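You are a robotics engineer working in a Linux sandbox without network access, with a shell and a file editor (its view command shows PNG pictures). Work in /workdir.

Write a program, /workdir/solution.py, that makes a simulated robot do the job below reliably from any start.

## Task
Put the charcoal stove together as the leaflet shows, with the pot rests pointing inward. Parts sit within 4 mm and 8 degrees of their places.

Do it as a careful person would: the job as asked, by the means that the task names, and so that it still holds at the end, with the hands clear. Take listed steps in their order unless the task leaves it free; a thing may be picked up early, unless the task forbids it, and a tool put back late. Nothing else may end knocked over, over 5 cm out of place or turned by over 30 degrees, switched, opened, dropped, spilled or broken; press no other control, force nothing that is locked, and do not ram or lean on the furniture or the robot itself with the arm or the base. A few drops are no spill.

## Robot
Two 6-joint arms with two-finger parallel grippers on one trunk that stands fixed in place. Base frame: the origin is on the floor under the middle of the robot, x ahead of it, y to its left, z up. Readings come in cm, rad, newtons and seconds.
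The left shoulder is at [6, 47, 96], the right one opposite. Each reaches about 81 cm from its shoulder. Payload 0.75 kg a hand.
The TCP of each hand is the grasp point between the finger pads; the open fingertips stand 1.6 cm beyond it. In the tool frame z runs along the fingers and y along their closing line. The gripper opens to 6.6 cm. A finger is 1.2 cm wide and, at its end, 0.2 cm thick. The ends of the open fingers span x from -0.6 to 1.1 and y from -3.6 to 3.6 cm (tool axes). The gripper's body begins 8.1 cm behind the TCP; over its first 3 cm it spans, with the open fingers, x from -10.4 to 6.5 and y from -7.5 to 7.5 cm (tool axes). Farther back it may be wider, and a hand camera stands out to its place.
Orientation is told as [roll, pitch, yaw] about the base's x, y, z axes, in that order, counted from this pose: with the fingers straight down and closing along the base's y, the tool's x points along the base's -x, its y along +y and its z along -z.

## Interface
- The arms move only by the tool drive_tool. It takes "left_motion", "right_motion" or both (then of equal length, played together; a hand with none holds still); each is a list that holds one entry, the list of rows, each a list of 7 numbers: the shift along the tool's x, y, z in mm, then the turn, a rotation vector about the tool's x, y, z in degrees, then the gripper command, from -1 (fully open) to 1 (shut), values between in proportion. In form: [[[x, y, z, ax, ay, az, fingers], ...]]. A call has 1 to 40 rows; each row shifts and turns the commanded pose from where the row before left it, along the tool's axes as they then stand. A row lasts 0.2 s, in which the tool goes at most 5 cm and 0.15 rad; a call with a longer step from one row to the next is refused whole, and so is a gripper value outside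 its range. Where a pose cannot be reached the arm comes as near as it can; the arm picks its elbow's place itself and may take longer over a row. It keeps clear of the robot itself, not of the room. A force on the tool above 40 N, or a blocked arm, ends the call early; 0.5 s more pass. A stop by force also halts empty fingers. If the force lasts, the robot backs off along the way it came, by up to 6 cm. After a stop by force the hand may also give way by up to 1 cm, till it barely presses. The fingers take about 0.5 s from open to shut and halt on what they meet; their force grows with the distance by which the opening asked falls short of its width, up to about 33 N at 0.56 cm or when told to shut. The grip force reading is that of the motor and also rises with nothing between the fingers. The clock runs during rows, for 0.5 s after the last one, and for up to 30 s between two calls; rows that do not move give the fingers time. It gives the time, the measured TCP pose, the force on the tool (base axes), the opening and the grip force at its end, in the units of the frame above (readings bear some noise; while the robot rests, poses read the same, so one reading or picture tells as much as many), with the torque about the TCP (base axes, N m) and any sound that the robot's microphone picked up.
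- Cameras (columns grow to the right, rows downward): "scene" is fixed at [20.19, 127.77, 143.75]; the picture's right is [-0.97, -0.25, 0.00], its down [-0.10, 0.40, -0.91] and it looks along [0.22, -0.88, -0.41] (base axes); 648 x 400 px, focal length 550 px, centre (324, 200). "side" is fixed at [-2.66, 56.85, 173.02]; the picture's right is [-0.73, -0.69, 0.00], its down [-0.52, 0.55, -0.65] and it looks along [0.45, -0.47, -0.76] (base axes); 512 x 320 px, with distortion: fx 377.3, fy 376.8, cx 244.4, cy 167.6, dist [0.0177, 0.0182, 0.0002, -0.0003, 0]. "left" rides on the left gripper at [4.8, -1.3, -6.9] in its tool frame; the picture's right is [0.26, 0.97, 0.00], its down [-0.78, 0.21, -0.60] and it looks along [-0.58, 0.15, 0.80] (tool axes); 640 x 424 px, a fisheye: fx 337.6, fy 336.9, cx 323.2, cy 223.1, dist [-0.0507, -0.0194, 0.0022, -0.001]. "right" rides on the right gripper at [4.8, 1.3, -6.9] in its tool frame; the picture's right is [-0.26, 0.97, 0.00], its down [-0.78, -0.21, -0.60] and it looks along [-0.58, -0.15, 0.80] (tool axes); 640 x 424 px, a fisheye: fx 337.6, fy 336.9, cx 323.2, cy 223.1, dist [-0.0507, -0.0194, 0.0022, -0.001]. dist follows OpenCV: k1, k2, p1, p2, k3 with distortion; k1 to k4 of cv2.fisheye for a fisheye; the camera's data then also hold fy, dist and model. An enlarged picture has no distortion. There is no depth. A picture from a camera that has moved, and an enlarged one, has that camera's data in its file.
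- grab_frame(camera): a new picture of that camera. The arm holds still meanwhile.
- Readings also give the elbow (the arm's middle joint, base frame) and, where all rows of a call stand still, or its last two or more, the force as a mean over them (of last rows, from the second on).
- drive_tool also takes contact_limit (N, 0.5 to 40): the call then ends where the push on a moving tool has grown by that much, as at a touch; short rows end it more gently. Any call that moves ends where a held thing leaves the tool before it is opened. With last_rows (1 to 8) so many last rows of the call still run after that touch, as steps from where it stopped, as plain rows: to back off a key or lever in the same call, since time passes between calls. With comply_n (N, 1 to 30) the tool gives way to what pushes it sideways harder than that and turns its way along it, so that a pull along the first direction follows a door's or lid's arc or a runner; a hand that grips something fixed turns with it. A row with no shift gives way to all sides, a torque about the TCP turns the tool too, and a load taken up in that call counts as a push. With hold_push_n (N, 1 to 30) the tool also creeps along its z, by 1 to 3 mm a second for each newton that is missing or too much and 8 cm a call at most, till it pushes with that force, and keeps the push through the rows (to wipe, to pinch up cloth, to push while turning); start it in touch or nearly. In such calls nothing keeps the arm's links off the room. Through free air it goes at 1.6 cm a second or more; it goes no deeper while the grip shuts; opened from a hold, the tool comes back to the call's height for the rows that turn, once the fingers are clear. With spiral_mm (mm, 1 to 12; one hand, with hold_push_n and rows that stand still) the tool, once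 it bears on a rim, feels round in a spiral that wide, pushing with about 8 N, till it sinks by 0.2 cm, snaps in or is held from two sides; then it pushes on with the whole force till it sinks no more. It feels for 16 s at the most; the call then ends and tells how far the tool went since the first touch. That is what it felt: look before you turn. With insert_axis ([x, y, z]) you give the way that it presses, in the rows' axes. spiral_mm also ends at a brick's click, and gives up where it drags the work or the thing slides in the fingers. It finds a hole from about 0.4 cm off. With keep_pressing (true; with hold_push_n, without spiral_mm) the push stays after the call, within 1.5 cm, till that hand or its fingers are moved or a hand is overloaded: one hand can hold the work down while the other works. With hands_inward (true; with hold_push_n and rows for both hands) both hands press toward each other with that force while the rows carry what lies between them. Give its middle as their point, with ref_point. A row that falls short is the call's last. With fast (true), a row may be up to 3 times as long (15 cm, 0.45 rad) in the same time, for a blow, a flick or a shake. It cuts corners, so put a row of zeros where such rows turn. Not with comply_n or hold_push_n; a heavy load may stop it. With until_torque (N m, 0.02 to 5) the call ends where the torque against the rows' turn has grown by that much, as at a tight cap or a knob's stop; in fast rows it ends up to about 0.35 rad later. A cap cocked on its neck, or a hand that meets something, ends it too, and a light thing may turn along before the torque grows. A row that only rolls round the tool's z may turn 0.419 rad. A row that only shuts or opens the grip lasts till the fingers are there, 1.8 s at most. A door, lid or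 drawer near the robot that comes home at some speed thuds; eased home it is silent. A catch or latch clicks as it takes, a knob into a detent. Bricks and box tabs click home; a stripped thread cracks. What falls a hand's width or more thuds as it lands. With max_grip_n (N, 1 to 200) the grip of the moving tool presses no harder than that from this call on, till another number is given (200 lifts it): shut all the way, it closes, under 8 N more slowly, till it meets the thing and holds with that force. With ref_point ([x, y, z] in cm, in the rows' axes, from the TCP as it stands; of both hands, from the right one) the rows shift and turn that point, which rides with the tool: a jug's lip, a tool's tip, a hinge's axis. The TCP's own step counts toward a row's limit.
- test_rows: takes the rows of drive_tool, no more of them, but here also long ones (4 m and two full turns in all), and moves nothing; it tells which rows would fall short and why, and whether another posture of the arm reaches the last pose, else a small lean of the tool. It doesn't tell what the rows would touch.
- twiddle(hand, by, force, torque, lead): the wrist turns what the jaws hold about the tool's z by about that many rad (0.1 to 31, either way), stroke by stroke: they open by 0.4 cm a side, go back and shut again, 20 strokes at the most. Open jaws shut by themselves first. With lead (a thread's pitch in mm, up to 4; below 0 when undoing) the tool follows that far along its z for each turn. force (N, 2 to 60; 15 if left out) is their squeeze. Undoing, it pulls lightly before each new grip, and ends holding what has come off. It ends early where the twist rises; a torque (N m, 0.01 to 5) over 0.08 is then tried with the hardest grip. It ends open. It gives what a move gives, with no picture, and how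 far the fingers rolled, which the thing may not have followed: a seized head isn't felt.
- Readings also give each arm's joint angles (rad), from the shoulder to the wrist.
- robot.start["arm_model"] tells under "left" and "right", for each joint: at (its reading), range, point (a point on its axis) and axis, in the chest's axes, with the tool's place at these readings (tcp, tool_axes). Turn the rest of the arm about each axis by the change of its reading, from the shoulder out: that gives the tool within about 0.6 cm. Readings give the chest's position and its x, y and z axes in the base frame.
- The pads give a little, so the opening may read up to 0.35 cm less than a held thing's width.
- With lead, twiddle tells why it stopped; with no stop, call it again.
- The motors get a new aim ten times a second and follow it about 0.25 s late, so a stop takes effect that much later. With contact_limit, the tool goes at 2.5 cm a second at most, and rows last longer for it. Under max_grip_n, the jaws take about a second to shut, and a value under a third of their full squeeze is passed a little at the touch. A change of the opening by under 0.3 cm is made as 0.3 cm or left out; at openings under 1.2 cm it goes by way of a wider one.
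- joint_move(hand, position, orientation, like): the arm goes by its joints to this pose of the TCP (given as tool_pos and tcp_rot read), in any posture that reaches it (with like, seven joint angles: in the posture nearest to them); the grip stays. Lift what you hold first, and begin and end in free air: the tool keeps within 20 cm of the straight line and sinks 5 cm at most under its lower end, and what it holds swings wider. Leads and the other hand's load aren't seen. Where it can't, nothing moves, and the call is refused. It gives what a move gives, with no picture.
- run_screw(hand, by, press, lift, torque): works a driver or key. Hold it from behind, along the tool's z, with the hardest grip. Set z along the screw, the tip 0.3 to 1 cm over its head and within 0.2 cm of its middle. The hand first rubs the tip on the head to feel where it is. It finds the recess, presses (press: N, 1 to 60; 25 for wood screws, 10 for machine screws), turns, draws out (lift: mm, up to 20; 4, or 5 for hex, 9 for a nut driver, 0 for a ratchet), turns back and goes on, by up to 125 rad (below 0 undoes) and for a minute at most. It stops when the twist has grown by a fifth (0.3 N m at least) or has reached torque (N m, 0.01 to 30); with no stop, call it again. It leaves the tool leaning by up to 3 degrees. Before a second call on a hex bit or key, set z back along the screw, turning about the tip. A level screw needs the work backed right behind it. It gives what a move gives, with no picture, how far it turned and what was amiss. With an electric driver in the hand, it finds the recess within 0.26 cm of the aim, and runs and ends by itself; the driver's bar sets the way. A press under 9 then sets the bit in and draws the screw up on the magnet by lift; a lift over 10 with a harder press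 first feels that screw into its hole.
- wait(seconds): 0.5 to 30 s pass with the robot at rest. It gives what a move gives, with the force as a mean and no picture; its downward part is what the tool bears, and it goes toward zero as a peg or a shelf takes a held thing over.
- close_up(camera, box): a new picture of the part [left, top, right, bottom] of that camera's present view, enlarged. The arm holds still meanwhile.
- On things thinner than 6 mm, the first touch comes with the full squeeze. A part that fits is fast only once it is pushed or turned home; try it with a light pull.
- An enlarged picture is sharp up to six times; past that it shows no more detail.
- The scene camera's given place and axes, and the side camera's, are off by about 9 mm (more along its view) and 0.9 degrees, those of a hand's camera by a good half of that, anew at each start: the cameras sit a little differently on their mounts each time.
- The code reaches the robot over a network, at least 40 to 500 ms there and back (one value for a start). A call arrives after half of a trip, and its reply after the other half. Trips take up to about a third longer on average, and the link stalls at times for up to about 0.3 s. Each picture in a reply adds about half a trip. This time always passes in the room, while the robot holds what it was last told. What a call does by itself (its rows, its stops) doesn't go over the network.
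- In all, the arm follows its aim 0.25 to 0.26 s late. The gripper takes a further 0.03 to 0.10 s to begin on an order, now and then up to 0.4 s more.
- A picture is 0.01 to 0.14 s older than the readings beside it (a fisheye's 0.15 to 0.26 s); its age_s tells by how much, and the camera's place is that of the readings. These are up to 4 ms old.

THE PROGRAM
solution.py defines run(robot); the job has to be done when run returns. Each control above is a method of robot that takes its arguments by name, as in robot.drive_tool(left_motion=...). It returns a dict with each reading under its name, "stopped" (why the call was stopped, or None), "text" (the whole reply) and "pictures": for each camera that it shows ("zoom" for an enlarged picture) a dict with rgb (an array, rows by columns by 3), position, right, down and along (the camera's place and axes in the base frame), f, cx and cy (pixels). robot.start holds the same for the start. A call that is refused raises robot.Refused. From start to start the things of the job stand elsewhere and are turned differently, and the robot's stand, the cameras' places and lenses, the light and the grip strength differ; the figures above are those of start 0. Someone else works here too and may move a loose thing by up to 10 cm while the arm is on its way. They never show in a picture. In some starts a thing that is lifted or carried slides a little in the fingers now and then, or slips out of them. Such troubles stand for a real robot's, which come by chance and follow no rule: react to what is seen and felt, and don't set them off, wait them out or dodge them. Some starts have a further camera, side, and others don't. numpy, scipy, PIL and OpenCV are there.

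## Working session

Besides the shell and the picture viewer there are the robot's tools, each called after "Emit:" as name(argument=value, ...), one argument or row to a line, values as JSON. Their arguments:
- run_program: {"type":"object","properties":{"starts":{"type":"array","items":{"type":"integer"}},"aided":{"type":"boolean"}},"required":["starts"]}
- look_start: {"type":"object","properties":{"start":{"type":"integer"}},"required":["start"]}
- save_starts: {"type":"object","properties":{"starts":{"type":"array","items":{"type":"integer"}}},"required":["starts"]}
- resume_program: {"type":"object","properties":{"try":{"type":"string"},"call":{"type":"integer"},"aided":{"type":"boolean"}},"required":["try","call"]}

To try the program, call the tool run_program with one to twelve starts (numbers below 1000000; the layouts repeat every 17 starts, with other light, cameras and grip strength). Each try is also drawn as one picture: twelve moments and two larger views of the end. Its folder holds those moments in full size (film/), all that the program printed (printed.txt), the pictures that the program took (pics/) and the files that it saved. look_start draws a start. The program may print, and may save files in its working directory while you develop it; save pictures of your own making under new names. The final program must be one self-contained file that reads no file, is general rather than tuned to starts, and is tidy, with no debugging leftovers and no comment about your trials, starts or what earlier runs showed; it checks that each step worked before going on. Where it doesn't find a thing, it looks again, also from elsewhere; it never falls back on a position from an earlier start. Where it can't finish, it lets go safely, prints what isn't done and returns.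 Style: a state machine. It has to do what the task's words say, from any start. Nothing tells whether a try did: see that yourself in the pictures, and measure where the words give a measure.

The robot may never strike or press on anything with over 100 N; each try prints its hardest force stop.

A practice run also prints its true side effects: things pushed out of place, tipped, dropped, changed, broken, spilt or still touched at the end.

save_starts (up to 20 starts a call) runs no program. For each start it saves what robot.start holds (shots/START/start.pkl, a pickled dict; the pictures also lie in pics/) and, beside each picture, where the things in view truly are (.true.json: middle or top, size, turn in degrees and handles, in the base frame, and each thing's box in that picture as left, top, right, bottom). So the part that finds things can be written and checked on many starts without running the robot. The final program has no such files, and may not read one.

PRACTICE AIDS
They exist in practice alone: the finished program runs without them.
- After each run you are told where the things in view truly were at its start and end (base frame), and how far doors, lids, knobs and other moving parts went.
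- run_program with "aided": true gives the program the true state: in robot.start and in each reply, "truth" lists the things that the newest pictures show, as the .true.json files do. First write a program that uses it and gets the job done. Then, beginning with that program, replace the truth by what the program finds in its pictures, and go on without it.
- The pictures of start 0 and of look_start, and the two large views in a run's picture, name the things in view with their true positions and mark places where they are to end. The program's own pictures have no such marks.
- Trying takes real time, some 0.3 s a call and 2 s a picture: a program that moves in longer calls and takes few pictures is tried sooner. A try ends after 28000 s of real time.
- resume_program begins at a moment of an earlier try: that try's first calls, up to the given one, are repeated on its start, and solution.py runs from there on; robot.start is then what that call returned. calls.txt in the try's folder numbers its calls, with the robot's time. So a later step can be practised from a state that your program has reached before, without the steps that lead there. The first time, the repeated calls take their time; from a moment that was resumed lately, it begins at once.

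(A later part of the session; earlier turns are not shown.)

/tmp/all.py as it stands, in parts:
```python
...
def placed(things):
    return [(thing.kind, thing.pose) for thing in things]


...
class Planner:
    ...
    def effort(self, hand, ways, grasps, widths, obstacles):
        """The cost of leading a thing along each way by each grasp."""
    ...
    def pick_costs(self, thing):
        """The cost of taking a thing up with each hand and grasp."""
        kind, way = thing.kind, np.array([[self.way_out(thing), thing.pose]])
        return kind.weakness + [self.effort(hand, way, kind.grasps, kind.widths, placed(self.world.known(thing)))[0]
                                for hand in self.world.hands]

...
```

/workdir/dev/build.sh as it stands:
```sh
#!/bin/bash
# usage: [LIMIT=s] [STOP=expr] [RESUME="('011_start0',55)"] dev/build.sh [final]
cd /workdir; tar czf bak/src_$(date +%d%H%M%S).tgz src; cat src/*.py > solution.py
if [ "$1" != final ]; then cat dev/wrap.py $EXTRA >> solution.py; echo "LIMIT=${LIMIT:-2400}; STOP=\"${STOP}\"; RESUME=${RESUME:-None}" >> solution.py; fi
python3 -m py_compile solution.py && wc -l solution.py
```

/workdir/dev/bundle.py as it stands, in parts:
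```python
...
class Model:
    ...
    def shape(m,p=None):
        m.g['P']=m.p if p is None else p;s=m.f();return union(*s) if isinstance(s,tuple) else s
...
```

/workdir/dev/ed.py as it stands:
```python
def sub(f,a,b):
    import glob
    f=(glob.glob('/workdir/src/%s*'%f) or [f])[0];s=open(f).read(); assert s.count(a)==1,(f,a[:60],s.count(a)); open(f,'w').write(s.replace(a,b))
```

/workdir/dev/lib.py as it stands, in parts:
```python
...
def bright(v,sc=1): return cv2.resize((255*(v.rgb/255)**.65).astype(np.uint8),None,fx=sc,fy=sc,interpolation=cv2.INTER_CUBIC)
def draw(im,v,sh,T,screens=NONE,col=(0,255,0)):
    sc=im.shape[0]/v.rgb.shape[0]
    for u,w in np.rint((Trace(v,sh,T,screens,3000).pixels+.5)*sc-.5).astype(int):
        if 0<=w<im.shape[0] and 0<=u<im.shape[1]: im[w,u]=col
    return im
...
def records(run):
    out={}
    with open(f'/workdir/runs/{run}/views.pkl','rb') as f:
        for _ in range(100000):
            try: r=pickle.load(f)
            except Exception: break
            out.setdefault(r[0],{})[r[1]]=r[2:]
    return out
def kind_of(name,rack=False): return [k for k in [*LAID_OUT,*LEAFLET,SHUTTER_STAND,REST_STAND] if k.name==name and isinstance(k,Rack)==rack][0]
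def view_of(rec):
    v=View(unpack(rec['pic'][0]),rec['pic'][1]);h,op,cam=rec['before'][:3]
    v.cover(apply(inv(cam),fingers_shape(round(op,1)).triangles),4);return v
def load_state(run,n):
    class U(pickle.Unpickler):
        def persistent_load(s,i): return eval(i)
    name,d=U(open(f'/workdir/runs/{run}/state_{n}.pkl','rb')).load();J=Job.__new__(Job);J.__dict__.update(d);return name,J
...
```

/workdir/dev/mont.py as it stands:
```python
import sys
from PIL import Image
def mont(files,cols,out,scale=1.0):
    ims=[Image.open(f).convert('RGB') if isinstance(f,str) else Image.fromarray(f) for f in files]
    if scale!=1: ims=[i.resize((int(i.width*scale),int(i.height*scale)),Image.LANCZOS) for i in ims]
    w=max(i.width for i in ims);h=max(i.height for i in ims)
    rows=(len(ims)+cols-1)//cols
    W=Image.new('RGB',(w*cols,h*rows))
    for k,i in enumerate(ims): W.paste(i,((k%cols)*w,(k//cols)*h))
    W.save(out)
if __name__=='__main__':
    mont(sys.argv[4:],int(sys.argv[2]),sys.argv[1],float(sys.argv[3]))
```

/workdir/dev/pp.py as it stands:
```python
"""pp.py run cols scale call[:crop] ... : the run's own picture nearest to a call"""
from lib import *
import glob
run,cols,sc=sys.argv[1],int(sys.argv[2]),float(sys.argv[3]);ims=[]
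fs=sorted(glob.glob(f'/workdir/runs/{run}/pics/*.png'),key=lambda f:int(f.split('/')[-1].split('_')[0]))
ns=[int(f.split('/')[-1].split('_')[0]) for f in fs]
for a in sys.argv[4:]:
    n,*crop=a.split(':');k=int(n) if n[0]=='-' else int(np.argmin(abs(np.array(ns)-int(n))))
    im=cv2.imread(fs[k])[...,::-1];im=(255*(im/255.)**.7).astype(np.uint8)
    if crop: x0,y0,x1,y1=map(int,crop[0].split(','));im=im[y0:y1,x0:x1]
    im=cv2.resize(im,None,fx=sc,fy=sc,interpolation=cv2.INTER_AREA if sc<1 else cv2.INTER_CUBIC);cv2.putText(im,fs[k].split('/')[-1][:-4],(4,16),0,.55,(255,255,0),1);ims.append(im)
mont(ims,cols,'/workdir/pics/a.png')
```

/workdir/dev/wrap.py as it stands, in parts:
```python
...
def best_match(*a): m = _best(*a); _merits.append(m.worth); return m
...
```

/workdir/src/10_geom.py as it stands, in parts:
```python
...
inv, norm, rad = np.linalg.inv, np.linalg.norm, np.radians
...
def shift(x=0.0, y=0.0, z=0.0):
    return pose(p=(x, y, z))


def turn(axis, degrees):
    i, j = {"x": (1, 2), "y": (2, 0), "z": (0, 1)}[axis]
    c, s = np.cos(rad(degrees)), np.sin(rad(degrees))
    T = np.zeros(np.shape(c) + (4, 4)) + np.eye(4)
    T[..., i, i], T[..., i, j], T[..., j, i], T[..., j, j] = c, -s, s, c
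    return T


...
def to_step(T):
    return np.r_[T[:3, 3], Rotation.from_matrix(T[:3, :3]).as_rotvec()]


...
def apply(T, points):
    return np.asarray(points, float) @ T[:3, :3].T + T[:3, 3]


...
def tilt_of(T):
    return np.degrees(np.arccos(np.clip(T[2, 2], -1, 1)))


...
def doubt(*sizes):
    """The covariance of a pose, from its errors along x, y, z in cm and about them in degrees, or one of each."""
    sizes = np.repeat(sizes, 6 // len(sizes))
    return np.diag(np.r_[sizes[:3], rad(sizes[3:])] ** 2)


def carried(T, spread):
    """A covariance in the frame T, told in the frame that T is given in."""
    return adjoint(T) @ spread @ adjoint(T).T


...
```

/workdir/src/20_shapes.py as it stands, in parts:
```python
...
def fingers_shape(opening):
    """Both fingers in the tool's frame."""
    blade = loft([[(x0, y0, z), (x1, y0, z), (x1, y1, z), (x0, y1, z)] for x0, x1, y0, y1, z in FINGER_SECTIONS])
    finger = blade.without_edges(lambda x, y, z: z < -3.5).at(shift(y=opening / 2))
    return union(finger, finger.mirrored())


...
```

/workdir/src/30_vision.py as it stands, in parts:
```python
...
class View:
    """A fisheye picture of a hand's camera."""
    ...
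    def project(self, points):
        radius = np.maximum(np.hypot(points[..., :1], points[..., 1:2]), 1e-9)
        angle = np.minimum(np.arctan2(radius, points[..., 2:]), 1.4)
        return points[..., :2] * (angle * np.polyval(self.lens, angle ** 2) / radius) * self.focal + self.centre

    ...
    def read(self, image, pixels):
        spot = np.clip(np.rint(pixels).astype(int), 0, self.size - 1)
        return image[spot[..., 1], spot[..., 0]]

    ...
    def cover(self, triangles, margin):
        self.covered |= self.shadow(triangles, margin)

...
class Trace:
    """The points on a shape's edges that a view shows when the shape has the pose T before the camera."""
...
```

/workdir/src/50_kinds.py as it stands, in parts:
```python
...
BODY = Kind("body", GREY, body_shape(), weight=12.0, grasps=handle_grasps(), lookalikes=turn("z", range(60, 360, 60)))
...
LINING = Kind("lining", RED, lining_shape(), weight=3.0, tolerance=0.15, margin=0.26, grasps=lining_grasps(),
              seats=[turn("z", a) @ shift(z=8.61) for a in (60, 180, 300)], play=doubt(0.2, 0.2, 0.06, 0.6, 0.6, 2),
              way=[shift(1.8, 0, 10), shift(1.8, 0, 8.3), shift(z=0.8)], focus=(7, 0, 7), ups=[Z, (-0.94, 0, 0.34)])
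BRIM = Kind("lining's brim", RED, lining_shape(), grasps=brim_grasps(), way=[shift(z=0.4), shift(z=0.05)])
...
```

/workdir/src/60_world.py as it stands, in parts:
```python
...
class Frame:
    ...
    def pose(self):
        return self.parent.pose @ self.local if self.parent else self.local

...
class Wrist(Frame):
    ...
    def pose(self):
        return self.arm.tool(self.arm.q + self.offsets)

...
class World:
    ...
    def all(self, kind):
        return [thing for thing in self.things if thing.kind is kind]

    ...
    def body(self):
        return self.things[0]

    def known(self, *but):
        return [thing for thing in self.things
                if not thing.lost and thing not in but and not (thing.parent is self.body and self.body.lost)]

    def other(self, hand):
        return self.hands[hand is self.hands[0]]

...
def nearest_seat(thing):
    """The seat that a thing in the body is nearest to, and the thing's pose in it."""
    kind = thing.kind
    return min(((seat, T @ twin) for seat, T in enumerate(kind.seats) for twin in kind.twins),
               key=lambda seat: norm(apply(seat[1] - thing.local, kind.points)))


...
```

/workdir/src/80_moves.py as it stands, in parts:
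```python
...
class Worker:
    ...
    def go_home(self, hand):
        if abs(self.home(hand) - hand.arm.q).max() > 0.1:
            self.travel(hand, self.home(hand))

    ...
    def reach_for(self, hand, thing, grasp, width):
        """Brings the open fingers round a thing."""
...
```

View /workdir/pics/a.png

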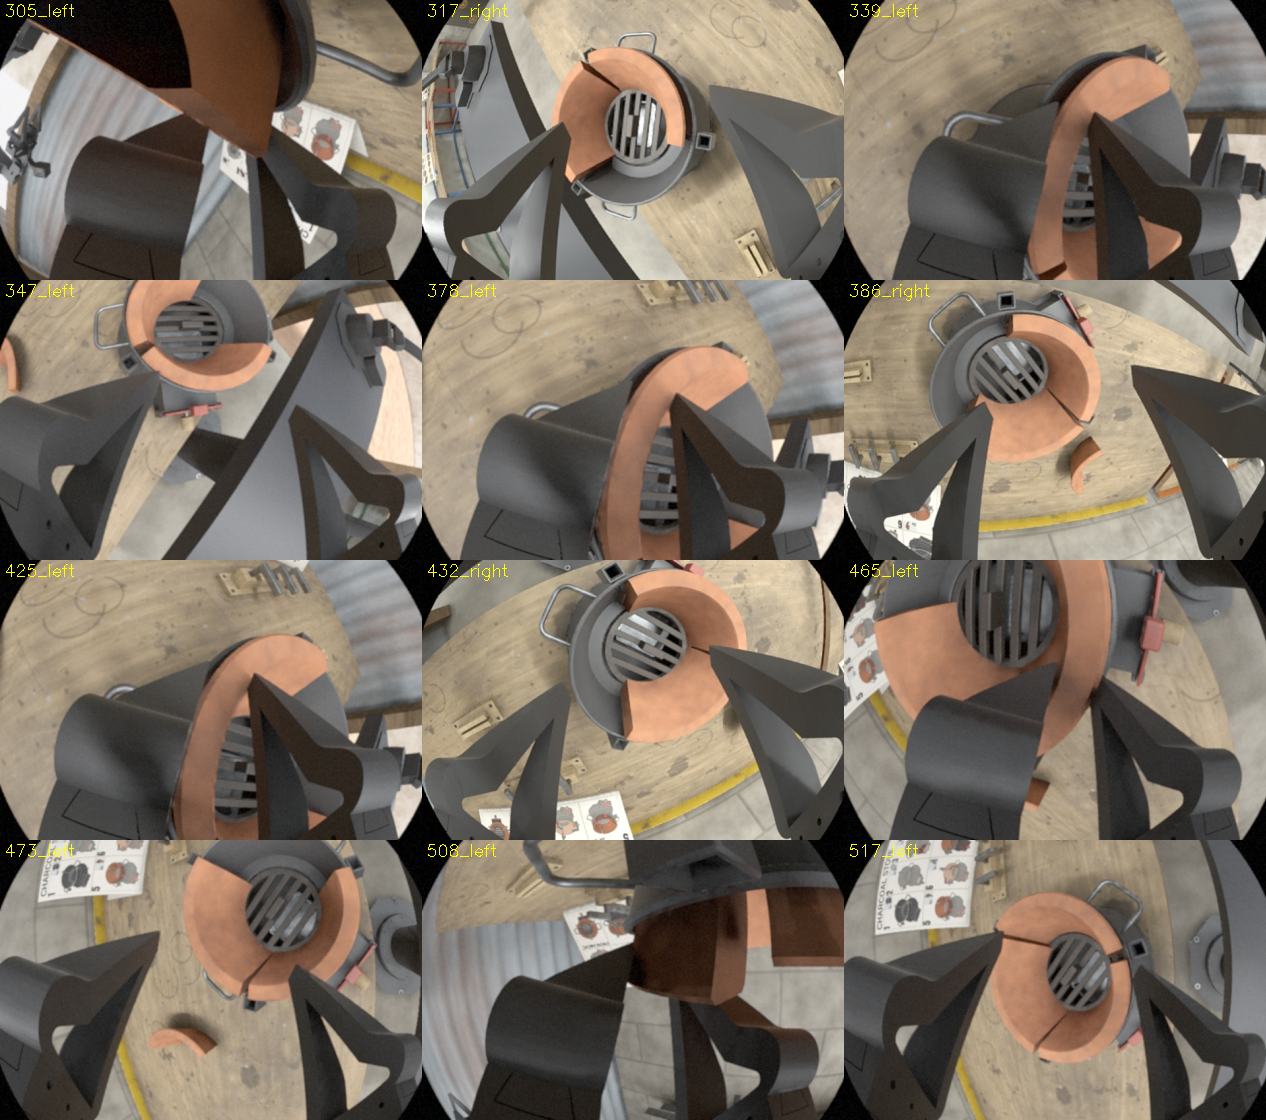

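```bash
cd /workdir && cat > dev/r_lin.py <<'EOF'
"""r_lin.py run x y yaw pics...: the linings' offsets in a final run's pictures"""
from lib import *
run=sys.argv[1];x,y,a=map(float,sys.argv[2:5]);B=shift(x,y,74)@turn('z',a)
_,J=load_state('032_start47',367);ims=[]
def st(T): s = to_step(shift(*-LINING.middle)@T@shift(*LINING.middle)); return '[%.2f %.2f %.2f|%.1f %.1f %.1f]' % (*s[:3], *np.degrees(s[3:]))
for n in sys.argv[5:]:
    f=glob.glob(f'/workdir/runs/{run}/pics/{n}_*.png')[0];p=json.load(open(f[:-4]+'.json'));p['rgb']=cv2.imread(f)[...,::-1].copy()
    h=J.world.hands['left' in f];v=View(p);v.cover(apply(inv(h.camera.local),fingers_shape(6.6).triangles),12)
    G=inv(v.pose)@B;parts=lambda G,but=None:np.concatenate([apply(G@S,LINING.shape.triangles) for S in LINING.seats if S is not but])
    for sp in (carried(inv(G),doubt(.6,3)),doubt(.3,1.5)):
        m=best_match(v,BODY.shape,G,sp+doubt(.05,.3),parts(G),8);G=m.pose
    im=draw(bright(v,2),v,BODY.shape,G,parts(G),(255,0,255));print(n,'body %.2f'%m.score)
    S=LINING.seats[0];sc=np.r_[parts(G,S),apply(G,BODY.shape.triangles)]
    for name,sp in (('tight',.05*LINING.play),('play',LINING.play),('wide',4*LINING.play)):
        m=best_match(v,LINING.shape,G@S,sp,sc,5);print('   ',name,'%.2f %.0f'%(m.score,m.surprise),st(inv(G@S)@m.pose))
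    im=draw(im,v,LINING.shape,m.pose,sc);c=(2*v.project(apply(G,(0,0,12)))).astype(int).clip((212,212),(1068,636));ims.append(im[c[1]-212:c[1]+212,c[0]-212:c[0]+212])
mont(ims,3,'/workdir/pics/a.png')
EOF
dev/py r_lin.py 034_start53 39.27 -8.13 -45 513 515 517 567 599 644 646 648 651
```

```text
513 body 0.65
    tight 0.39 3 [-0.03 0.11 -0.00|-0.1 0.0 0.4]
    play 0.61 9 [-0.29 0.10 -0.06|0.1 0.4 -2.5]
    wide 0.71 8 [-0.65 -0.03 0.19|-1.0 -0.9 -6.0]
515 body 0.61
    tight 0.25 1 [0.00 0.04 -0.00|-0.0 0.0 0.0]
    play 0.66 24 [-0.49 0.00 0.03|-0.6 0.5 -5.1]
    wide 0.70 10 [-0.55 0.00 0.08|-0.9 1.0 -5.3]
517 body 0.58
    tight 0.21 0 [0.01 -0.00 0.00|-0.0 0.0 0.0]
    play 0.62 29 [-0.84 -0.04 -0.21|0.3 0.9 -2.0]
    wide 0.67 10 [-0.82 -0.03 -0.29|-0.1 0.6 -3.3]
567 body 0.73
    tight 0.41 5 [-0.08 0.09 0.00|-0.0 -0.0 0.6]
    play 0.72 20 [-0.68 -0.05 0.07|0.3 -0.5 -4.2]
    wide 0.73 5 [-0.70 -0.05 0.07|0.4 -0.5 -4.3]
599 body 0.67
    tight 0.38 2 [-0.00 -0.08 0.00|0.0 -0.0 -0.5]
    play 0.58 10 [-0.16 0.24 0.14|0.4 -0.6 -2.0]
    wide 0.67 12 [-0.62 0.10 0.45|-0.2 -1.7 -4.7]
644 body 0.61
    tight 0.36 5 [-0.06 0.12 -0.00|-0.0 -0.0 0.5]
    play 0.52 8 [-0.24 -0.61 0.01|-0.0 -0.1 -5.0]
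    wide 0.54 4 [-0.23 -0.73 0.10|0.4 -1.0 -6.6]
646 body 0.59
    tight 0.29 0 [0.01 -0.03 -0.00|0.0 0.0 -0.2]
    play 0.66 27 [-0.63 -0.08 -0.03|0.1 0.6 -5.5]
    wide 0.71 9 [-0.72 0.00 0.06|-0.3 0.6 -5.6]
648 body 0.66
    tight 0.47 3 [-0.06 0.07 0.01|0.0 -0.1 0.3]
    play 0.69 12 [-0.53 0.41 0.09|0.2 -0.5 0.0]
    wide 0.78 9 [-0.64 -0.01 -0.01|1.3 1.0 -4.4]
651 body 0.66
    tight 0.40 1 [0.02 0.01 0.01|-0.0 -0.1 0.1]
    play 0.62 7 [-0.25 -0.66 0.09|0.1 -0.6 -3.9]
    wide 0.78 7 [-0.82 -0.08 0.28|-0.0 -1.7 -3.8]
```

View /workdir/pics/a.png

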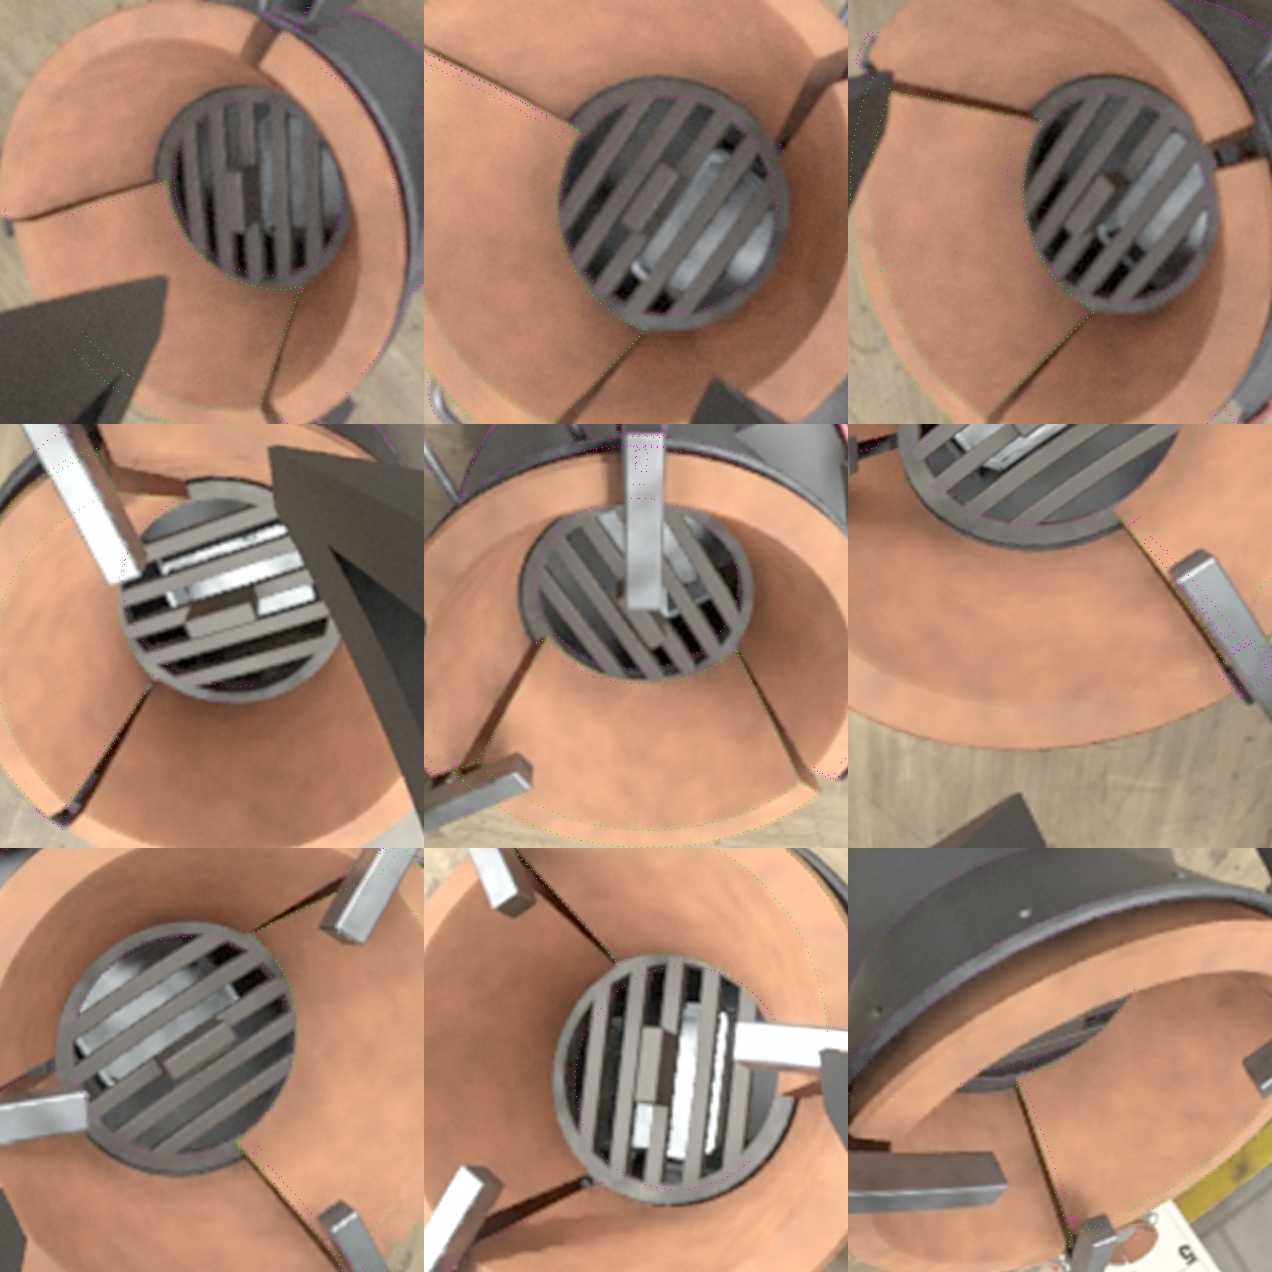

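```bash
cd /workdir && sed -n '/^def lining_wall/,/^def lining_grasps/p' src/50_kinds.py; dev/py pp.py 034_start53 4 1 295:160,0,480,300 301:160,0,480,300 303:160,0,480,300 305:160,0,480,300 326:200,30,520,330 329:200,30,520,330 337:200,30,520,330 339:200,30,520,330 363:200,30,520,330 366:200,30,520,330 376:200,30,520,330 378:200,30,520,330; for n in 295 297 299 301 303 305 326 329 331 333 335 337 339 363 366 368 370 372 374 376 378; do python3 -c "import json;d=json.load(open('runs/034_start53/pics/${n}_left.json'));print($n,d['position'],d['along'])"; done
```

```text
def lining_wall(offset):
    """A frame on a lining's top edge, some degrees off its middle, with x across the wall and z up along it."""
    return turn("z", offset) @ shift(9.42, 0, 7.58) @ turn("y", 20.6)


def brim_grasps():
    """Shallow grasps of the part of a lining that stands out of the body."""
    return [grasp for offset in range(-30, 31, 10) for wall in [lining_wall(offset)]
            for grasp in pinches(apply(wall, -0.45 * Z), wall[:3, 0], -wall[:3, 2], 1.62, 0.45, range(-40, 41, 20),
                                 weakness=6 + (offset / 20) ** 2)]


def lining_grasps():
295 [46.03, 2.79, 95.36] [0.4301, -0.9014, 0.0506]
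297 [45.61, 2.7, 93.7] [0.4308, -0.9011, 0.0496]
299 [45.24, 2.57, 92.2] [0.4304, -0.9011, 0.0529]
301 [45.04, 3.0, 91.73] [0.3737, -0.9262, 0.0511]
303 [44.73, 2.82, 90.65] [0.3803, -0.9236, 0.0495]
305 [44.72, 2.81, 90.43] [0.3818, -0.9229, 0.0503]
326 [51.06, -1.73, 97.71] [-0.435, -0.2037, -0.8771]
329 [50.67, -1.06, 97.8] [-0.4194, -0.2444, -0.8743]
331 [50.57, -0.78, 97.77] [-0.4105, -0.2684, -0.8714]
333 [50.28, -0.4, 97.89] [-0.3913, -0.3035, -0.8688]
335 [50.06, 0.07, 97.9] [-0.3724, -0.3449, -0.8617]
337 [49.76, 0.39, 98.11] [-0.3475, -0.377, -0.8585]
339 [49.7, 0.76, 98.0] [-0.3312, -0.4203, -0.8447]
363 [50.95, -1.82, 97.6] [-0.439, -0.1963, -0.8769]
366 [50.58, -1.25, 97.82] [-0.4159, -0.2365, -0.8781]
368 [50.58, -0.86, 97.75] [-0.398, -0.2801, -0.8736]
370 [50.04, -0.24, 97.98] [-0.353, -0.3302, -0.8754]
372 [49.57, 0.32, 97.93] [-0.3139, -0.3783, -0.8708]
374 [49.15, 0.61, 97.98] [-0.2714, -0.4127, -0.8695]
376 [48.75, 0.89, 97.98] [-0.2282, -0.454, -0.8612]
378 [48.38, 1.05, 98.14] [-0.1789, -0.481, -0.8583]
```

View /workdir/pics/a.png

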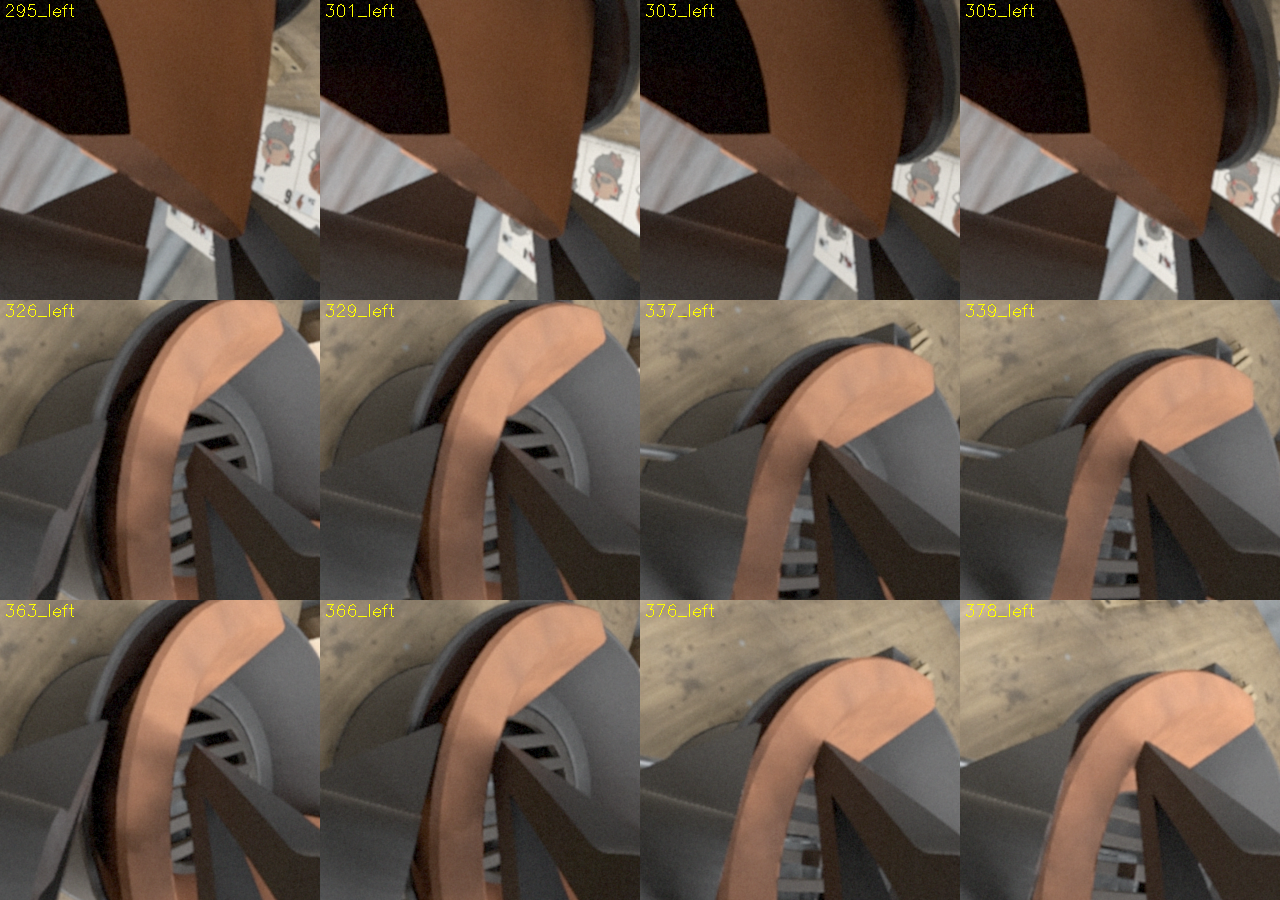

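```bash
cd /workdir && cat dev/judge.py; cat dev/x_refit.py; sed -n '/^class Kind/,/^BODY/p' src/50_kinds.py; sed -n '/    def effort/,/^$/p' src/70_plan.py
```

```text
"""judge.py run... : true seat errors (aided runs), with my last estimate beside them (body frame)"""
from lib import *
SE={'ash pan':[(-7.4,0,3.4,-90)],'air shutter':[(-12.5,0,5.9,-90)],'cast grate':[(0,0,9.25,-90)],
 'clay lining':[(6.6*np.cos(rad(a)),6.6*np.sin(rad(a)),12.4,a) for a in (60,180,300)],'pot rest':[(8.65*np.cos(rad(a)),8.65*np.sin(rad(a)),14.7,a) for a in (0,120,240)]}
def last_truth(R,upto=1e9):
    for k in sorted(R,reverse=True):
        if k<=upto and 'pic' in R[k] and any(t['name']=='stove body' for t in R[k]['pic'][2]): return k,R[k]['pic'][2]
def report(tr):
    b=[t for t in tr if t['name']=='stove body'][0];B=shift(*b['centre'][:2],74)@turn('z',b['yaw']+90)@shift(.5);out=[]
    for t in tr:
        p=apply(inv(B),t['centre'])
        if t['name'] in SE and norm(p[:2])<16:
            s=min(SE[t['name']],key=lambda s:norm(p-s[:3]));m=180 if t['name'] in('air shutter','cast grate') else 360
            out.append('%s%d(%.0f %.0f %.0f|%.0f %s)'%(t['name'].split()[1][0],SE[t['name']].index(s),*10*(p-s[:3])+0.01,(t['yaw']-b['yaw']-90-s[3]+m/2)%m-m/2,t['tilt']))
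    return ' '.join(out).replace('-0','0')+' body tilt %s'%b['tilt']
if __name__=='__main__':
  for a in sys.argv[1:]:
    run,*n=a.split(':');R=records(run)
    for u in n or [1e9]: k,tr=last_truth(R,int(u));print(run,k,report(tr))
_seat_of = seat_of
def seat_of(thing, within=None):
    return None if thing.kind is LINING and thing.fittings == 1 and not within else _seat_of(thing, within)
class Kind:
    """What is known beforehand of one kind of thing.

    seats are its places in the body's frame, and play tells how it can lie there. way holds the poses, counted from
    a seat, by which it gets there: some from which the seat shows, the last one in free air and the one where it is
    let go. It is lined up to within tolerance, and left alone once it sits within margin. focus is where to look at
    it, and ups are the directions in it that can point up on the bench.
    """

    def __init__(self, name, colour, shape, trim=None, weight=0.0, grasps=(), seats=(), way=(), twins=(0,),
                 lookalikes=(), tolerance=0.1, margin=0.38, regrasp_cost=7.0, focus=None, play=None, ups=(Z,)):
        self.name, self.colour, self.weight = name, colour, weight
        self.shape = union(shape, trim) if trim else shape
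        self.skin, self.skin_normals = shape.surface(160)
        self.points = self.shape.surface(250)[0]
        corners = self.shape.triangles.reshape(-1, 3)
        self.low, self.high = corners.min(0), corners.max(0)
        self.middle = (self.low + self.high) / 2
        volumes = np.linalg.det(self.shape.triangles)
        self.centre = volumes @ self.shape.triangles.sum(1) / 4 / volumes.sum()
        self.radius = norm(corners - self.middle, axis=1).max()
        grasps = [grasp for grasp in grasps if self.admits(*grasp[:2])]
        self.grasps, self.widths, self.weakness, self.blindness = (np.array([g[k] for g in grasps]) for k in range(4))
        self.seats, self.way, self.twins = list(seats), np.array(way), turn("z", np.array(twins))
        self.lookalikes, self.tolerance, self.margin, self.regrasp_cost = lookalikes, tolerance, margin, regrasp_cost
        self.focus, self.play = self.middle if focus is None else np.array(focus), play
        turns = [pose(Rotation.align_vectors([Z], [up])[0].as_matrix()) for up in ups]
        self.lies = np.array([shift(*-apply(T, self.middle)[:2], -apply(T, corners)[:, 2].min()) @ T for T in turns])

    def cloud(self):
        return self.shape.surface(int(1000 * self.radius ** 2))[0]

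    def creases(self):
        """Points spread along the sharp edges: their places, the edges' directions and the normals of both faces."""
        a, b, n1, n2 = self.shape.edges[self.shape.sharp].transpose(1, 0, 2)
        ends = np.cumsum(norm(b - a, axis=1))
        marks = (np.arange(110) + 0.5) * ends[-1] / 110
        i = np.searchsorted(ends, marks)
        return b[i] - unit(b - a)[i] * (ends[i] - marks)[:, None], unit(b - a)[i], n1[i], n2[i]

    def field(self):
        empty = np.ones(((self.high - self.low + 2 * FIELD_MARGIN) / CELL).astype(int) + 1, bool)
        empty[tuple(np.rint((self.cloud - self.low + FIELD_MARGIN) / CELL).astype(int).T)] = False
        return ndimage.distance_transform_edt(empty, return_distances=False, return_indices=True).astype(np.int16)

    def distance(self, points):
        """How far points, given in the thing's frame, are from its surface."""
        cells = (points - self.low + FIELD_MARGIN) / CELL
        i, j, k = np.clip(np.rint(cells).astype(int), 0, np.array(self.field.shape[1:]) - 1).T
        return CELL * norm(cells - self.field[:, i, j, k].T, axis=-1)

    def admits(self, tool, width):
        """Whether the open hand gets round the thing without touching it."""
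        balls = hand_balls(round(width + 1.7, 1))
        return (self.distance(apply(tool, balls[:, :3])) - balls[:, 3]).min() > 0.15


def lining_wall(offset):
    """A frame on a lining's top edge, some degrees off its middle, with x across the wall and z up along it."""
    return turn("z", offset) @ shift(9.42, 0, 7.58) @ turn("y", 20.6)


def brim_grasps():
    """Shallow grasps of the part of a lining that stands out of the body."""
    return [grasp for offset in range(-30, 31, 10) for wall in [lining_wall(offset)]
            for grasp in pinches(apply(wall, -0.45 * Z), wall[:3, 0], -wall[:3, 2], 1.62, 0.45, range(-40, 41, 20),
                                 weakness=6 + (offset / 20) ** 2)]


def lining_grasps():
    """Held near an end, a lining swings down in the fingers if it is kept upright for long."""
    def blindness(camera):
        return 60 * max(camera[2] - 0.4, 0) ** 2 + 12 * (camera[2] < -0.85)

    grasps = brim_grasps()
    for offset in (0, -5, 5, -18, 18, -25, 25, -41, 41, -50, 50):
        wall = lining_wall(offset)
        across, along, up = wall[:3, :3].T
        weakness = (offset / 20) ** 2
        grasps += pinches(apply(wall, -0.9 * Z), across, -up, 1.62, 0.6, range(-75, 76, 15),
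                          blindness if abs(offset) < 30 else unfit, weakness)
        grasps += pinches(apply(wall, -7.1 * Z), across, up, 1.75, 0.6, range(-60, 61, 30), unfit, weakness)
        if abs(offset) == 50:
            grasps += pinches(apply(wall, -3.8 * Z), across, -np.sign(offset) * along, 1.68, 0.6, range(-60, 61, 15),
                              unfit, weakness)
    return grasps


def pan_grasps():
    """The pan is carried by a side wall, since it swings down in a pinch of its round knob."""
    return [grasp for x, y in itertools.product((-4.4, 1), (-3.72, 3.72))
            for grasp in pinches((x, y, 1.6), Y, -Z, 0.27, 0.55, range(-40, 31, 10),
                                 lambda camera: 3.0 * (camera[0] > 0))]


def shutter_grasps():
    grasps = pinches((0, 0, 6.7), Y, -Z, 2.2, 0.55, range(-40, 41, 10), lambda camera: 3.0 * (camera[2] > 0.01))
    for side in (1, -1):
        grasps += pinches((0, 0, 6.45), Y, -Z, 2.2, 0.1, side * np.array([50, 60, 75, 90, 110, 130]),
                          lambda camera: 3.0 * (camera[2] > 0.01), 0.5)
        for z in (1.4, 4):
            grasps += pinches((0, 4 * side, z), X, -side * Y, 0.3, 0.55, range(-60, 61, 30), unfit, 2)
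        grasps += pinches((0, 2 * side, 0.7), X, Z, 0.3, 0.55, range(-60, 61, 30), unfit, 2)
    return grasps


def rest_grasps():
    """The camera sees the socket only from outside the peg."""
    def blindness(camera):
        return 6.0 * (camera[0] < 0) + 100 * max(camera[2] - 0.3, 0) ** 2

    grasps = []
    for x in (-0.7, -2.4):
        grasps += pinches((x, 0, 5.85), Y, -Z, 1.2, 0.5, range(-40, 51, 10), blindness, -x / 2)
    for point, width in (((-1.5, 0, 5.72), 1.2), ((-4.5, 0, 5.72), 1.2), ((0, 0, 3), 0.98)):
        grasps += pinches(point, Y, -Z, width, 0.05, range(120, 320, 15), unfit, 1)
    for side, (tilts, beyond) in itertools.product((1, -1), (((-15, 0, 15), 0.25), ((-60, -45, -30, 30, 45, 60), 0))):
        grasps += pinches((-4.2, 0, 5.72), Z, side * Y, 1.36, beyond, tilts, unfit, 1)
        grasps += pinches((0, 0, 2.6), X, side * Y, 0.98, beyond, tilts, unfit, 2)
    return grasps


def handle_grasps():
    """The grasps of the handle at +y."""
    grasps = []
    for lean in (0, 15, 30, 45):
        bar = turn("x", -lean)
        grasps += pinches((-1.0, 13.62, 11.3), bar[:3, 1], -bar[:3, 2], 0.6, 1.0, range(-45, 31, 15),
                          weakness=(lean / 60) ** 2)
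    return grasps


BODY = Kind("body", GREY, body_shape(), weight=12.0, grasps=handle_grasps(), lookalikes=turn("z", range(60, 360, 60)))
    def effort(self, hand, ways, grasps, widths, obstacles):
        """The cost of leading a thing along each way by each grasp."""
        tools = tools_along(ways, grasps)
        cost = reach_cost(hand, tools)
        way, grasp = np.nonzero(np.isfinite(cost))
        cost[way, grasp] += crowding(tools[way, grasp], open_balls(widths)[grasp, None], obstacles,
                                     self.world.headroom).max(-1)
        return cost

        def efforts(ways, obstacles):
            return np.stack([self.effort(hand, ways, grasps, widths, obstacles) for hand in hands], axis=1)
```

```bash
cd /workdir && cat > dev/g_play.py <<'EOF'
"""errors of a single look at seated linings, for several priors"""
from lib import *
import re
P={'old':doubt(0.2, 0.2, 0.06, 0.6, 0.6, 2),'mid':carried(shift(6.6),doubt(0.3,0.2,0.06,0.6,0.6,3)),'flat':carried(shift(6.6),doubt(0.3,0.2,0.03,0.3,0.3,3))}
out={k:[] for k in P};true=[]
for run in sorted(sum((glob.glob('/workdir/runs/%s*/log.txt'%a) for a in sys.argv[1:]),[])):
    L=open(run).read();run=run.split('/')[-2];R=records(run)
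    for n in sorted(set(map(int,re.findall(r'(\d+) \d+s CHECK lining',L)))):
        if 'pic' not in R.get(n,{}): continue
        tr=R[n]['pic'][2];b=[t for t in tr if t['name']=='stove body']
        if not b: continue
        b=b[0];Bt=shift(*b['centre'][:2],74)@turn('z',b['yaw']+90)@shift(.5)
        v=view_of(R[n]);th=R[n]['after'][4];B=th[0][2];tri=[apply(T,kind_of(k,r).shape.triangles) for k,r,T in th]
        for S in LINING.seats:
            i=[i for i,t in enumerate(th) if t[0]=='lining' and norm(apply(t[2]-B@S,LINING.middle))<1]
            t=[p for t in tr if t['name']=='clay lining' for p in [apply(inv(Bt@S),t['centre'])-(6.57,0,3.8)] if norm(p)<1]
            if not i or not t: continue
            sc=np.concatenate([t for j,t in enumerate(tri) if j not in i])
            if Trace(v,LINING.shape,B@S,sc,300).length<200: continue
            true.append(t[0][:2])
            for k,sp in P.items():
                m=best_match(v,LINING.shape,B@S,sp+doubt(.02,.3),sc)
                out[k].append((m.score,*(apply(inv(B@S)@m.pose,(6.57,0,3.8))-(6.57,0,3.8)-t[0])[:2]))
print(len(true),np.percentile(true,[0,2,10,50,90,98,100],axis=0).T)
for k,a in out.items(): print(k,np.std(a,0));print(np.percentile(a,[0,2,10,50,90,98,100],axis=0).T)
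EOF
time dev/py g_play.py 022 023 025 026 029 030 032
```

```text
186 [[-0.74 -0.23 -0.19 -0.03  0.14  0.18  0.21]
 [-0.36 -0.27 -0.17 -0.    0.14  0.29  0.33]]
old [0.05 0.06 0.07]
[[ 0.66  0.71  0.74  0.8   0.87  0.9   0.93]
 [-0.14 -0.1  -0.05  0.03  0.11  0.15  0.19]
 [-0.22 -0.15 -0.09  0.    0.08  0.14  0.17]]
mid [0.05 0.06 0.07]
[[ 0.66  0.71  0.74  0.8   0.87  0.9   0.92]
 [-0.17 -0.11 -0.05  0.03  0.1   0.14  0.17]
 [-0.24 -0.15 -0.08  0.    0.08  0.14  0.19]]
flat [0.05 0.06 0.07]
[[ 0.65  0.71  0.74  0.8   0.86  0.89  0.92]
 [-0.17 -0.11 -0.05  0.03  0.11  0.15  0.19]
 [-0.26 -0.16 -0.08  0.    0.08  0.15  0.2 ]]
real	0m46.731s
user	0m45.231s
sys	0m0.678s
```

```bash
cd /workdir && grep -n "failed" src/*.py && sed -n '/    def pick_costs/,/    def shove/p' src/70_plan.py
```

```text
src/90_job.py:15:        self.troubles, self.failed_grasps, self.body_placed, self.reviewed = 0, [], False, False
src/90_job.py:85:            self.plan = self.planner.next_carry(things, keep_clear, station, self.failed_grasps)
src/90_job.py:257:            self.failed_grasps.append(self.plan.grasp)
    def pick_costs(self, thing):
        """The cost of taking a thing up with each hand and grasp."""
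        kind, way = thing.kind, np.array([[self.way_out(thing), thing.pose]])
        return kind.weakness + [self.effort(hand, way, kind.grasps, kind.widths, placed(self.world.known(thing)))[0]
                                for hand in self.world.hands]

    def bench_places(self, thing, keep_clear):
        """Free places on the bench for a thing, its lie at each, and a cost that falls with the room around it."""
        kind, world = thing.kind, self.world
        random = np.random.default_rng(0)
        lies = random.integers(len(kind.lies), size=(2, 3000)).min(0)
        poses = turn("z", random.uniform(0, 360, 3000)) @ kind.lies[lies]
        poses[:, :3, 3] += apply(world.bench.pose, random.choice(world.on_bench, 3000))
        points = ball_middles(poses, kind.points[::4])[..., :2]
        room = np.min([KDTree(taken).query(points, distance_upper_bound=8)[0].min(1) + spare for taken, spare in
                       ((footprint(placed(world.known(thing)) + keep_clear), 0), (world.off_bench[:, :2], 1.5))], 0)
        costs = np.where(room > 3.2, 2 * np.maximum(1 - room / 8, 0) + 2 * (lies > 0), np.inf)
        costs += 0.04 * norm(points.mean(1) - thing.middle[:2], axis=1)
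        some = np.r_[0, np.nonzero(np.isfinite(costs))[0][:800]]
        return poses[some], lies[some], costs[some]

    def next_carry(self, things, keep_clear, station, avoid):
        """Shares the free seats out among things of a kind, and gives the easiest carry that this asks for."""
        seats = self.world.free_seats(things[0].kind)
        plans = [[self.plan(thing, seat, keep_clear, station, avoid) for seat in seats] for thing in things]
        shares = [[some[k] for some, k in zip(plans, order)] for order in itertools.permutations(range(len(seats)))]
        best = min(shares, key=lambda share: sum(plan.cost if plan else 100 for plan in share))
        return min(filter(None, best), key=lambda plan: plan.cost, default=None)

    def plan(self, thing, seat, keep_clear, station, avoid):
        """The cheapest next carry that brings a thing toward a seat.

        It is set down on the bench where one grasp doesn't serve at both ends, or where the body has yet to be
        brought to a station.
        """
        kind, world, hands = thing.kind, self.world, self.world.hands
        obstacles, holder = placed(world.known(thing)), thing.parent if thing.parent in hands else None
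        grasps, widths, costs, blindness = kind.grasps, kind.widths, kind.weakness, kind.blindness
        if holder:
            blindness = np.r_[blindness, blindness[norm(inv(grasps) - thing.local, axis=(1, 2)).argmin()]]
            grasps, widths = np.r_[grasps, [inv(thing.local)]], np.r_[widths, holder.arm.opening]
            costs = np.r_[costs, np.inf]
            start = np.full((2, len(grasps)), np.inf)
            start[hands.index(holder), -1] = 0
        else:
            start = self.pick_costs(thing) + sum(2 * (norm(grasps - grasp, axis=(1, 2)) < 0.1) for grasp in avoid)

        def efforts(ways, obstacles):
            return np.stack([self.effort(hand, ways, grasps, widths, obstacles) for hand in hands], axis=1)

        park, ways = station is not None, kind.seats[seat] @ kind.way @ kind.twins[:, None]
        ends = efforts(station @ ways, [(BODY, station)]) if park else efforts(world.body.pose @ ways, obstacles)
        ends += blindness
        totals = start + ends + (np.inf if park else 0)
        if totals.min() > start.min() + ends.min() + kind.regrasp_cost or np.isinf(totals.min()):
            places, lies, place_costs = self.bench_places(thing, keep_clear)
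            low = crowding(kind.lies[:, None] @ grasps, open_balls(widths), [], lambda points: points[..., 2])
            stops = np.stack([low[lies]] * 2, axis=1)
            for k, (place, stop) in itertools.product(range(2), zip(places, stops)):
                some = np.isfinite(stop[k])
                stop[k, some] += reach_cost(hands[k], tools_along(way_down(place[None]), grasps[some]))[0]
            unchecked, place_costs = np.ones(len(places), bool), place_costs + kind.regrasp_cost
            for _ in range(len(places) + 1):
                vias, used = by_way_of(start, stops, place_costs, costs, ends.min(0), 30 if park else np.inf)
                used = [place for place in used if unchecked[place]]
                if not used:
                    break
                stops[used], unchecked[used] = efforts(way_down(places[used]), obstacles), False
            totals = np.r_[totals, vias]
        if np.isinf(totals.min()):
            return None
        end, hand, grasp = np.unravel_index(totals.argmin(), totals.shape)
        base, way = ((world.body, ways[end]) if end < len(ways)
                     else (world.bench, way_down(inv(world.bench.pose) @ places[end - len(ways)])))
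        return Plan(totals.min(), thing, hands[hand], grasps[grasp], widths[grasp], base, way)

    def shove(self, thing):
```

```bash
cd /workdir && cat > dev/t.py <<'EOF'
from ed import sub
sub('50','''1.62, 0.45, range(-40, 41, 20),
                                 weakness=6 + (offset / 20) ** 2)]''','''1.62, 0.45, range(-60, 61, 20),
                                 weakness=6 + (offset / 7) ** 2)]''')
sub('50','''              seats=[turn("z", a) @ shift(z=8.61) for a in (60, 180, 300)], play=doubt(0.2, 0.2, 0.06, 0.6, 0.6, 2),
''','''              seats=[turn("z", a) @ shift(z=8.61) for a in (60, 180, 300)],
              play=carried(shift(6.6), doubt(0.3, 0.2, 0.06, 0.6, 0.6, 3)),
''')
sub('70','''self.pick_costs(thing) + sum(2 * (norm(grasps - grasp, axis=(1, 2)) < 0.1) for grasp in avoid)''','''self.pick_costs(thing) + repeat_cost(grasps, avoid)''')
sub('70','''

@dataclasses.dataclass''','''

def repeat_cost(grasps, tried):
    return sum(2 * (norm(grasps - grasp, axis=(1, 2)) < 0.1) for grasp in tried)


@dataclasses.dataclass''')
sub('90','''        costs = hold.weakness + hold.blindness + [
''','''        costs = hold.weakness + hold.blindness + repeat_cost(hold.grasps, self.tried_grasps) + [
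''')
sub('90','''        self.go_home(world.other(hand))
        self.reach_for(hand, part, grasp, hold.widths[0])
''','''        self.tried_grasps.append(grasp)
        self.go_home(world.other(hand))
        self.reach_for(hand, part, grasp, hold.widths[0])
''')
EOF
dev/py t.py; sed -i 's/failed_grasps/tried_grasps/' src/90_job.py
cat > dev/p_brim.py <<'EOF'
"""the centring grasps that would be chosen"""
from lib import *
import re
for run in sorted(sum((glob.glob('/workdir/runs/%s*/log.txt'%a) for a in sys.argv[1:]),[])):
    L=open(run).read();run=run.split('/')[-2];n=re.findall(r'(\d+) \d+s STATE pick .* pot rest \w+ to body',L)
    if not n: continue
    _,J=load_state(run,n[0]);W=J.world;out=[]
    for part in sorted(W.all(LINING),key=lambda p:p.seat):
        way=np.array([part.local,nearest_seat(part)[1]])
        c=BRIM.weakness-6+[J.planner.effort(h,W.body.pose@way[None],BRIM.grasps,BRIM.widths,placed(W.known(part)))[0] for h in W.hands]
        h,g=divmod(c.argmin(),c.shape[1]);p=(BRIM.grasps[g]@shift(.35,0,1.15))[:3,3]
        out.append('%s off %3.0f tilt %2.0f cost %4.1f'%('rl'[h],np.degrees(np.arctan2(p[1],p[0])),180-tilt_of(BRIM.grasps[g]),c.min()))
    print(run,*out,sep=' | ')
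EOF
dev/py p_brim.py 026 030 032
```

```text
026_start15 | r off -10 tilt 44 cost  8.9 | l off -10 tilt 21 cost  5.1 | r off  -0 tilt 28 cost  3.3
026_start19 | l off   0 tilt 62 cost  8.1 | l off -10 tilt 21 cost  5.1 | r off  -0 tilt 28 cost  3.2
026_start25 | l off   0 tilt 28 cost  5.3 | r off -10 tilt 21 cost  5.1 | r off  -0 tilt 28 cost  3.3
026_start26 | l off   0 tilt 28 cost  5.4 | r off -10 tilt 21 cost  5.1 | r off  -0 tilt 28 cost  3.6
026_start28 | r off   0 tilt 28 cost  5.4 | r off   0 tilt 21 cost  5.2 | r off  -0 tilt 44 cost  7.4
026_start29 | l off   0 tilt 44 cost  7.6 | l off -10 tilt 21 cost  5.1 | r off  -0 tilt 28 cost  3.7
026_start30 | l off   0 tilt 28 cost  5.4 | r off   0 tilt 21 cost  5.2 | r off  -0 tilt 28 cost  6.6
026_start31 | l off   0 tilt 44 cost  7.6 | l off -10 tilt 21 cost  5.1 | r off  -0 tilt 28 cost  3.6
026_start32 | l off  10 tilt 62 cost  8.7 | l off   0 tilt 21 cost  5.3 | r off  -0 tilt 28 cost  3.9
026_start33 | l off   0 tilt 44 cost  7.6 | l off -10 tilt 21 cost  5.1 | r off   0 tilt 21 cost  4.3
030_start34 | l off   0 tilt 44 cost  7.6 | l off -10 tilt 21 cost  5.1 | r off  -0 tilt 28 cost  4.2
030_start35 | l off   0 tilt 21 cost  5.5 | r off -10 tilt 21 cost  5.1 | r off  -0 tilt 28 cost  4.5
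030_start38 | l off   0 tilt 44 cost  7.6 | l off -10 tilt 21 cost  5.1 | r off  -0 tilt 28 cost  4.2
030_start42 | l off   0 tilt 62 cost  8.1 | l off -10 tilt 21 cost  5.1 | r off  -0 tilt 28 cost  3.6
032_start44 | l off   0 tilt 44 cost  7.6 | l off -10 tilt 21 cost  5.1 | r off  -0 tilt 28 cost  4.0
032_start47 | l off   0 tilt 28 cost  5.4 | r off   0 tilt 21 cost  5.2 | r off  -0 tilt 28 cost  4.6
```

```bash
cd /workdir && cat > dev/x_inward.py <<'EOF'

LINING.way[-1] = shift(6.15, 0, .8) @ turn('z', -3) @ shift(-6.6)
EOF
LIMIT=3600 STOP="state=='pick' and p.thing.kind is REST and p.base is W.body" EXTRA=dev/x_inward.py dev/build.sh
```

```text
2549 solution.py
```

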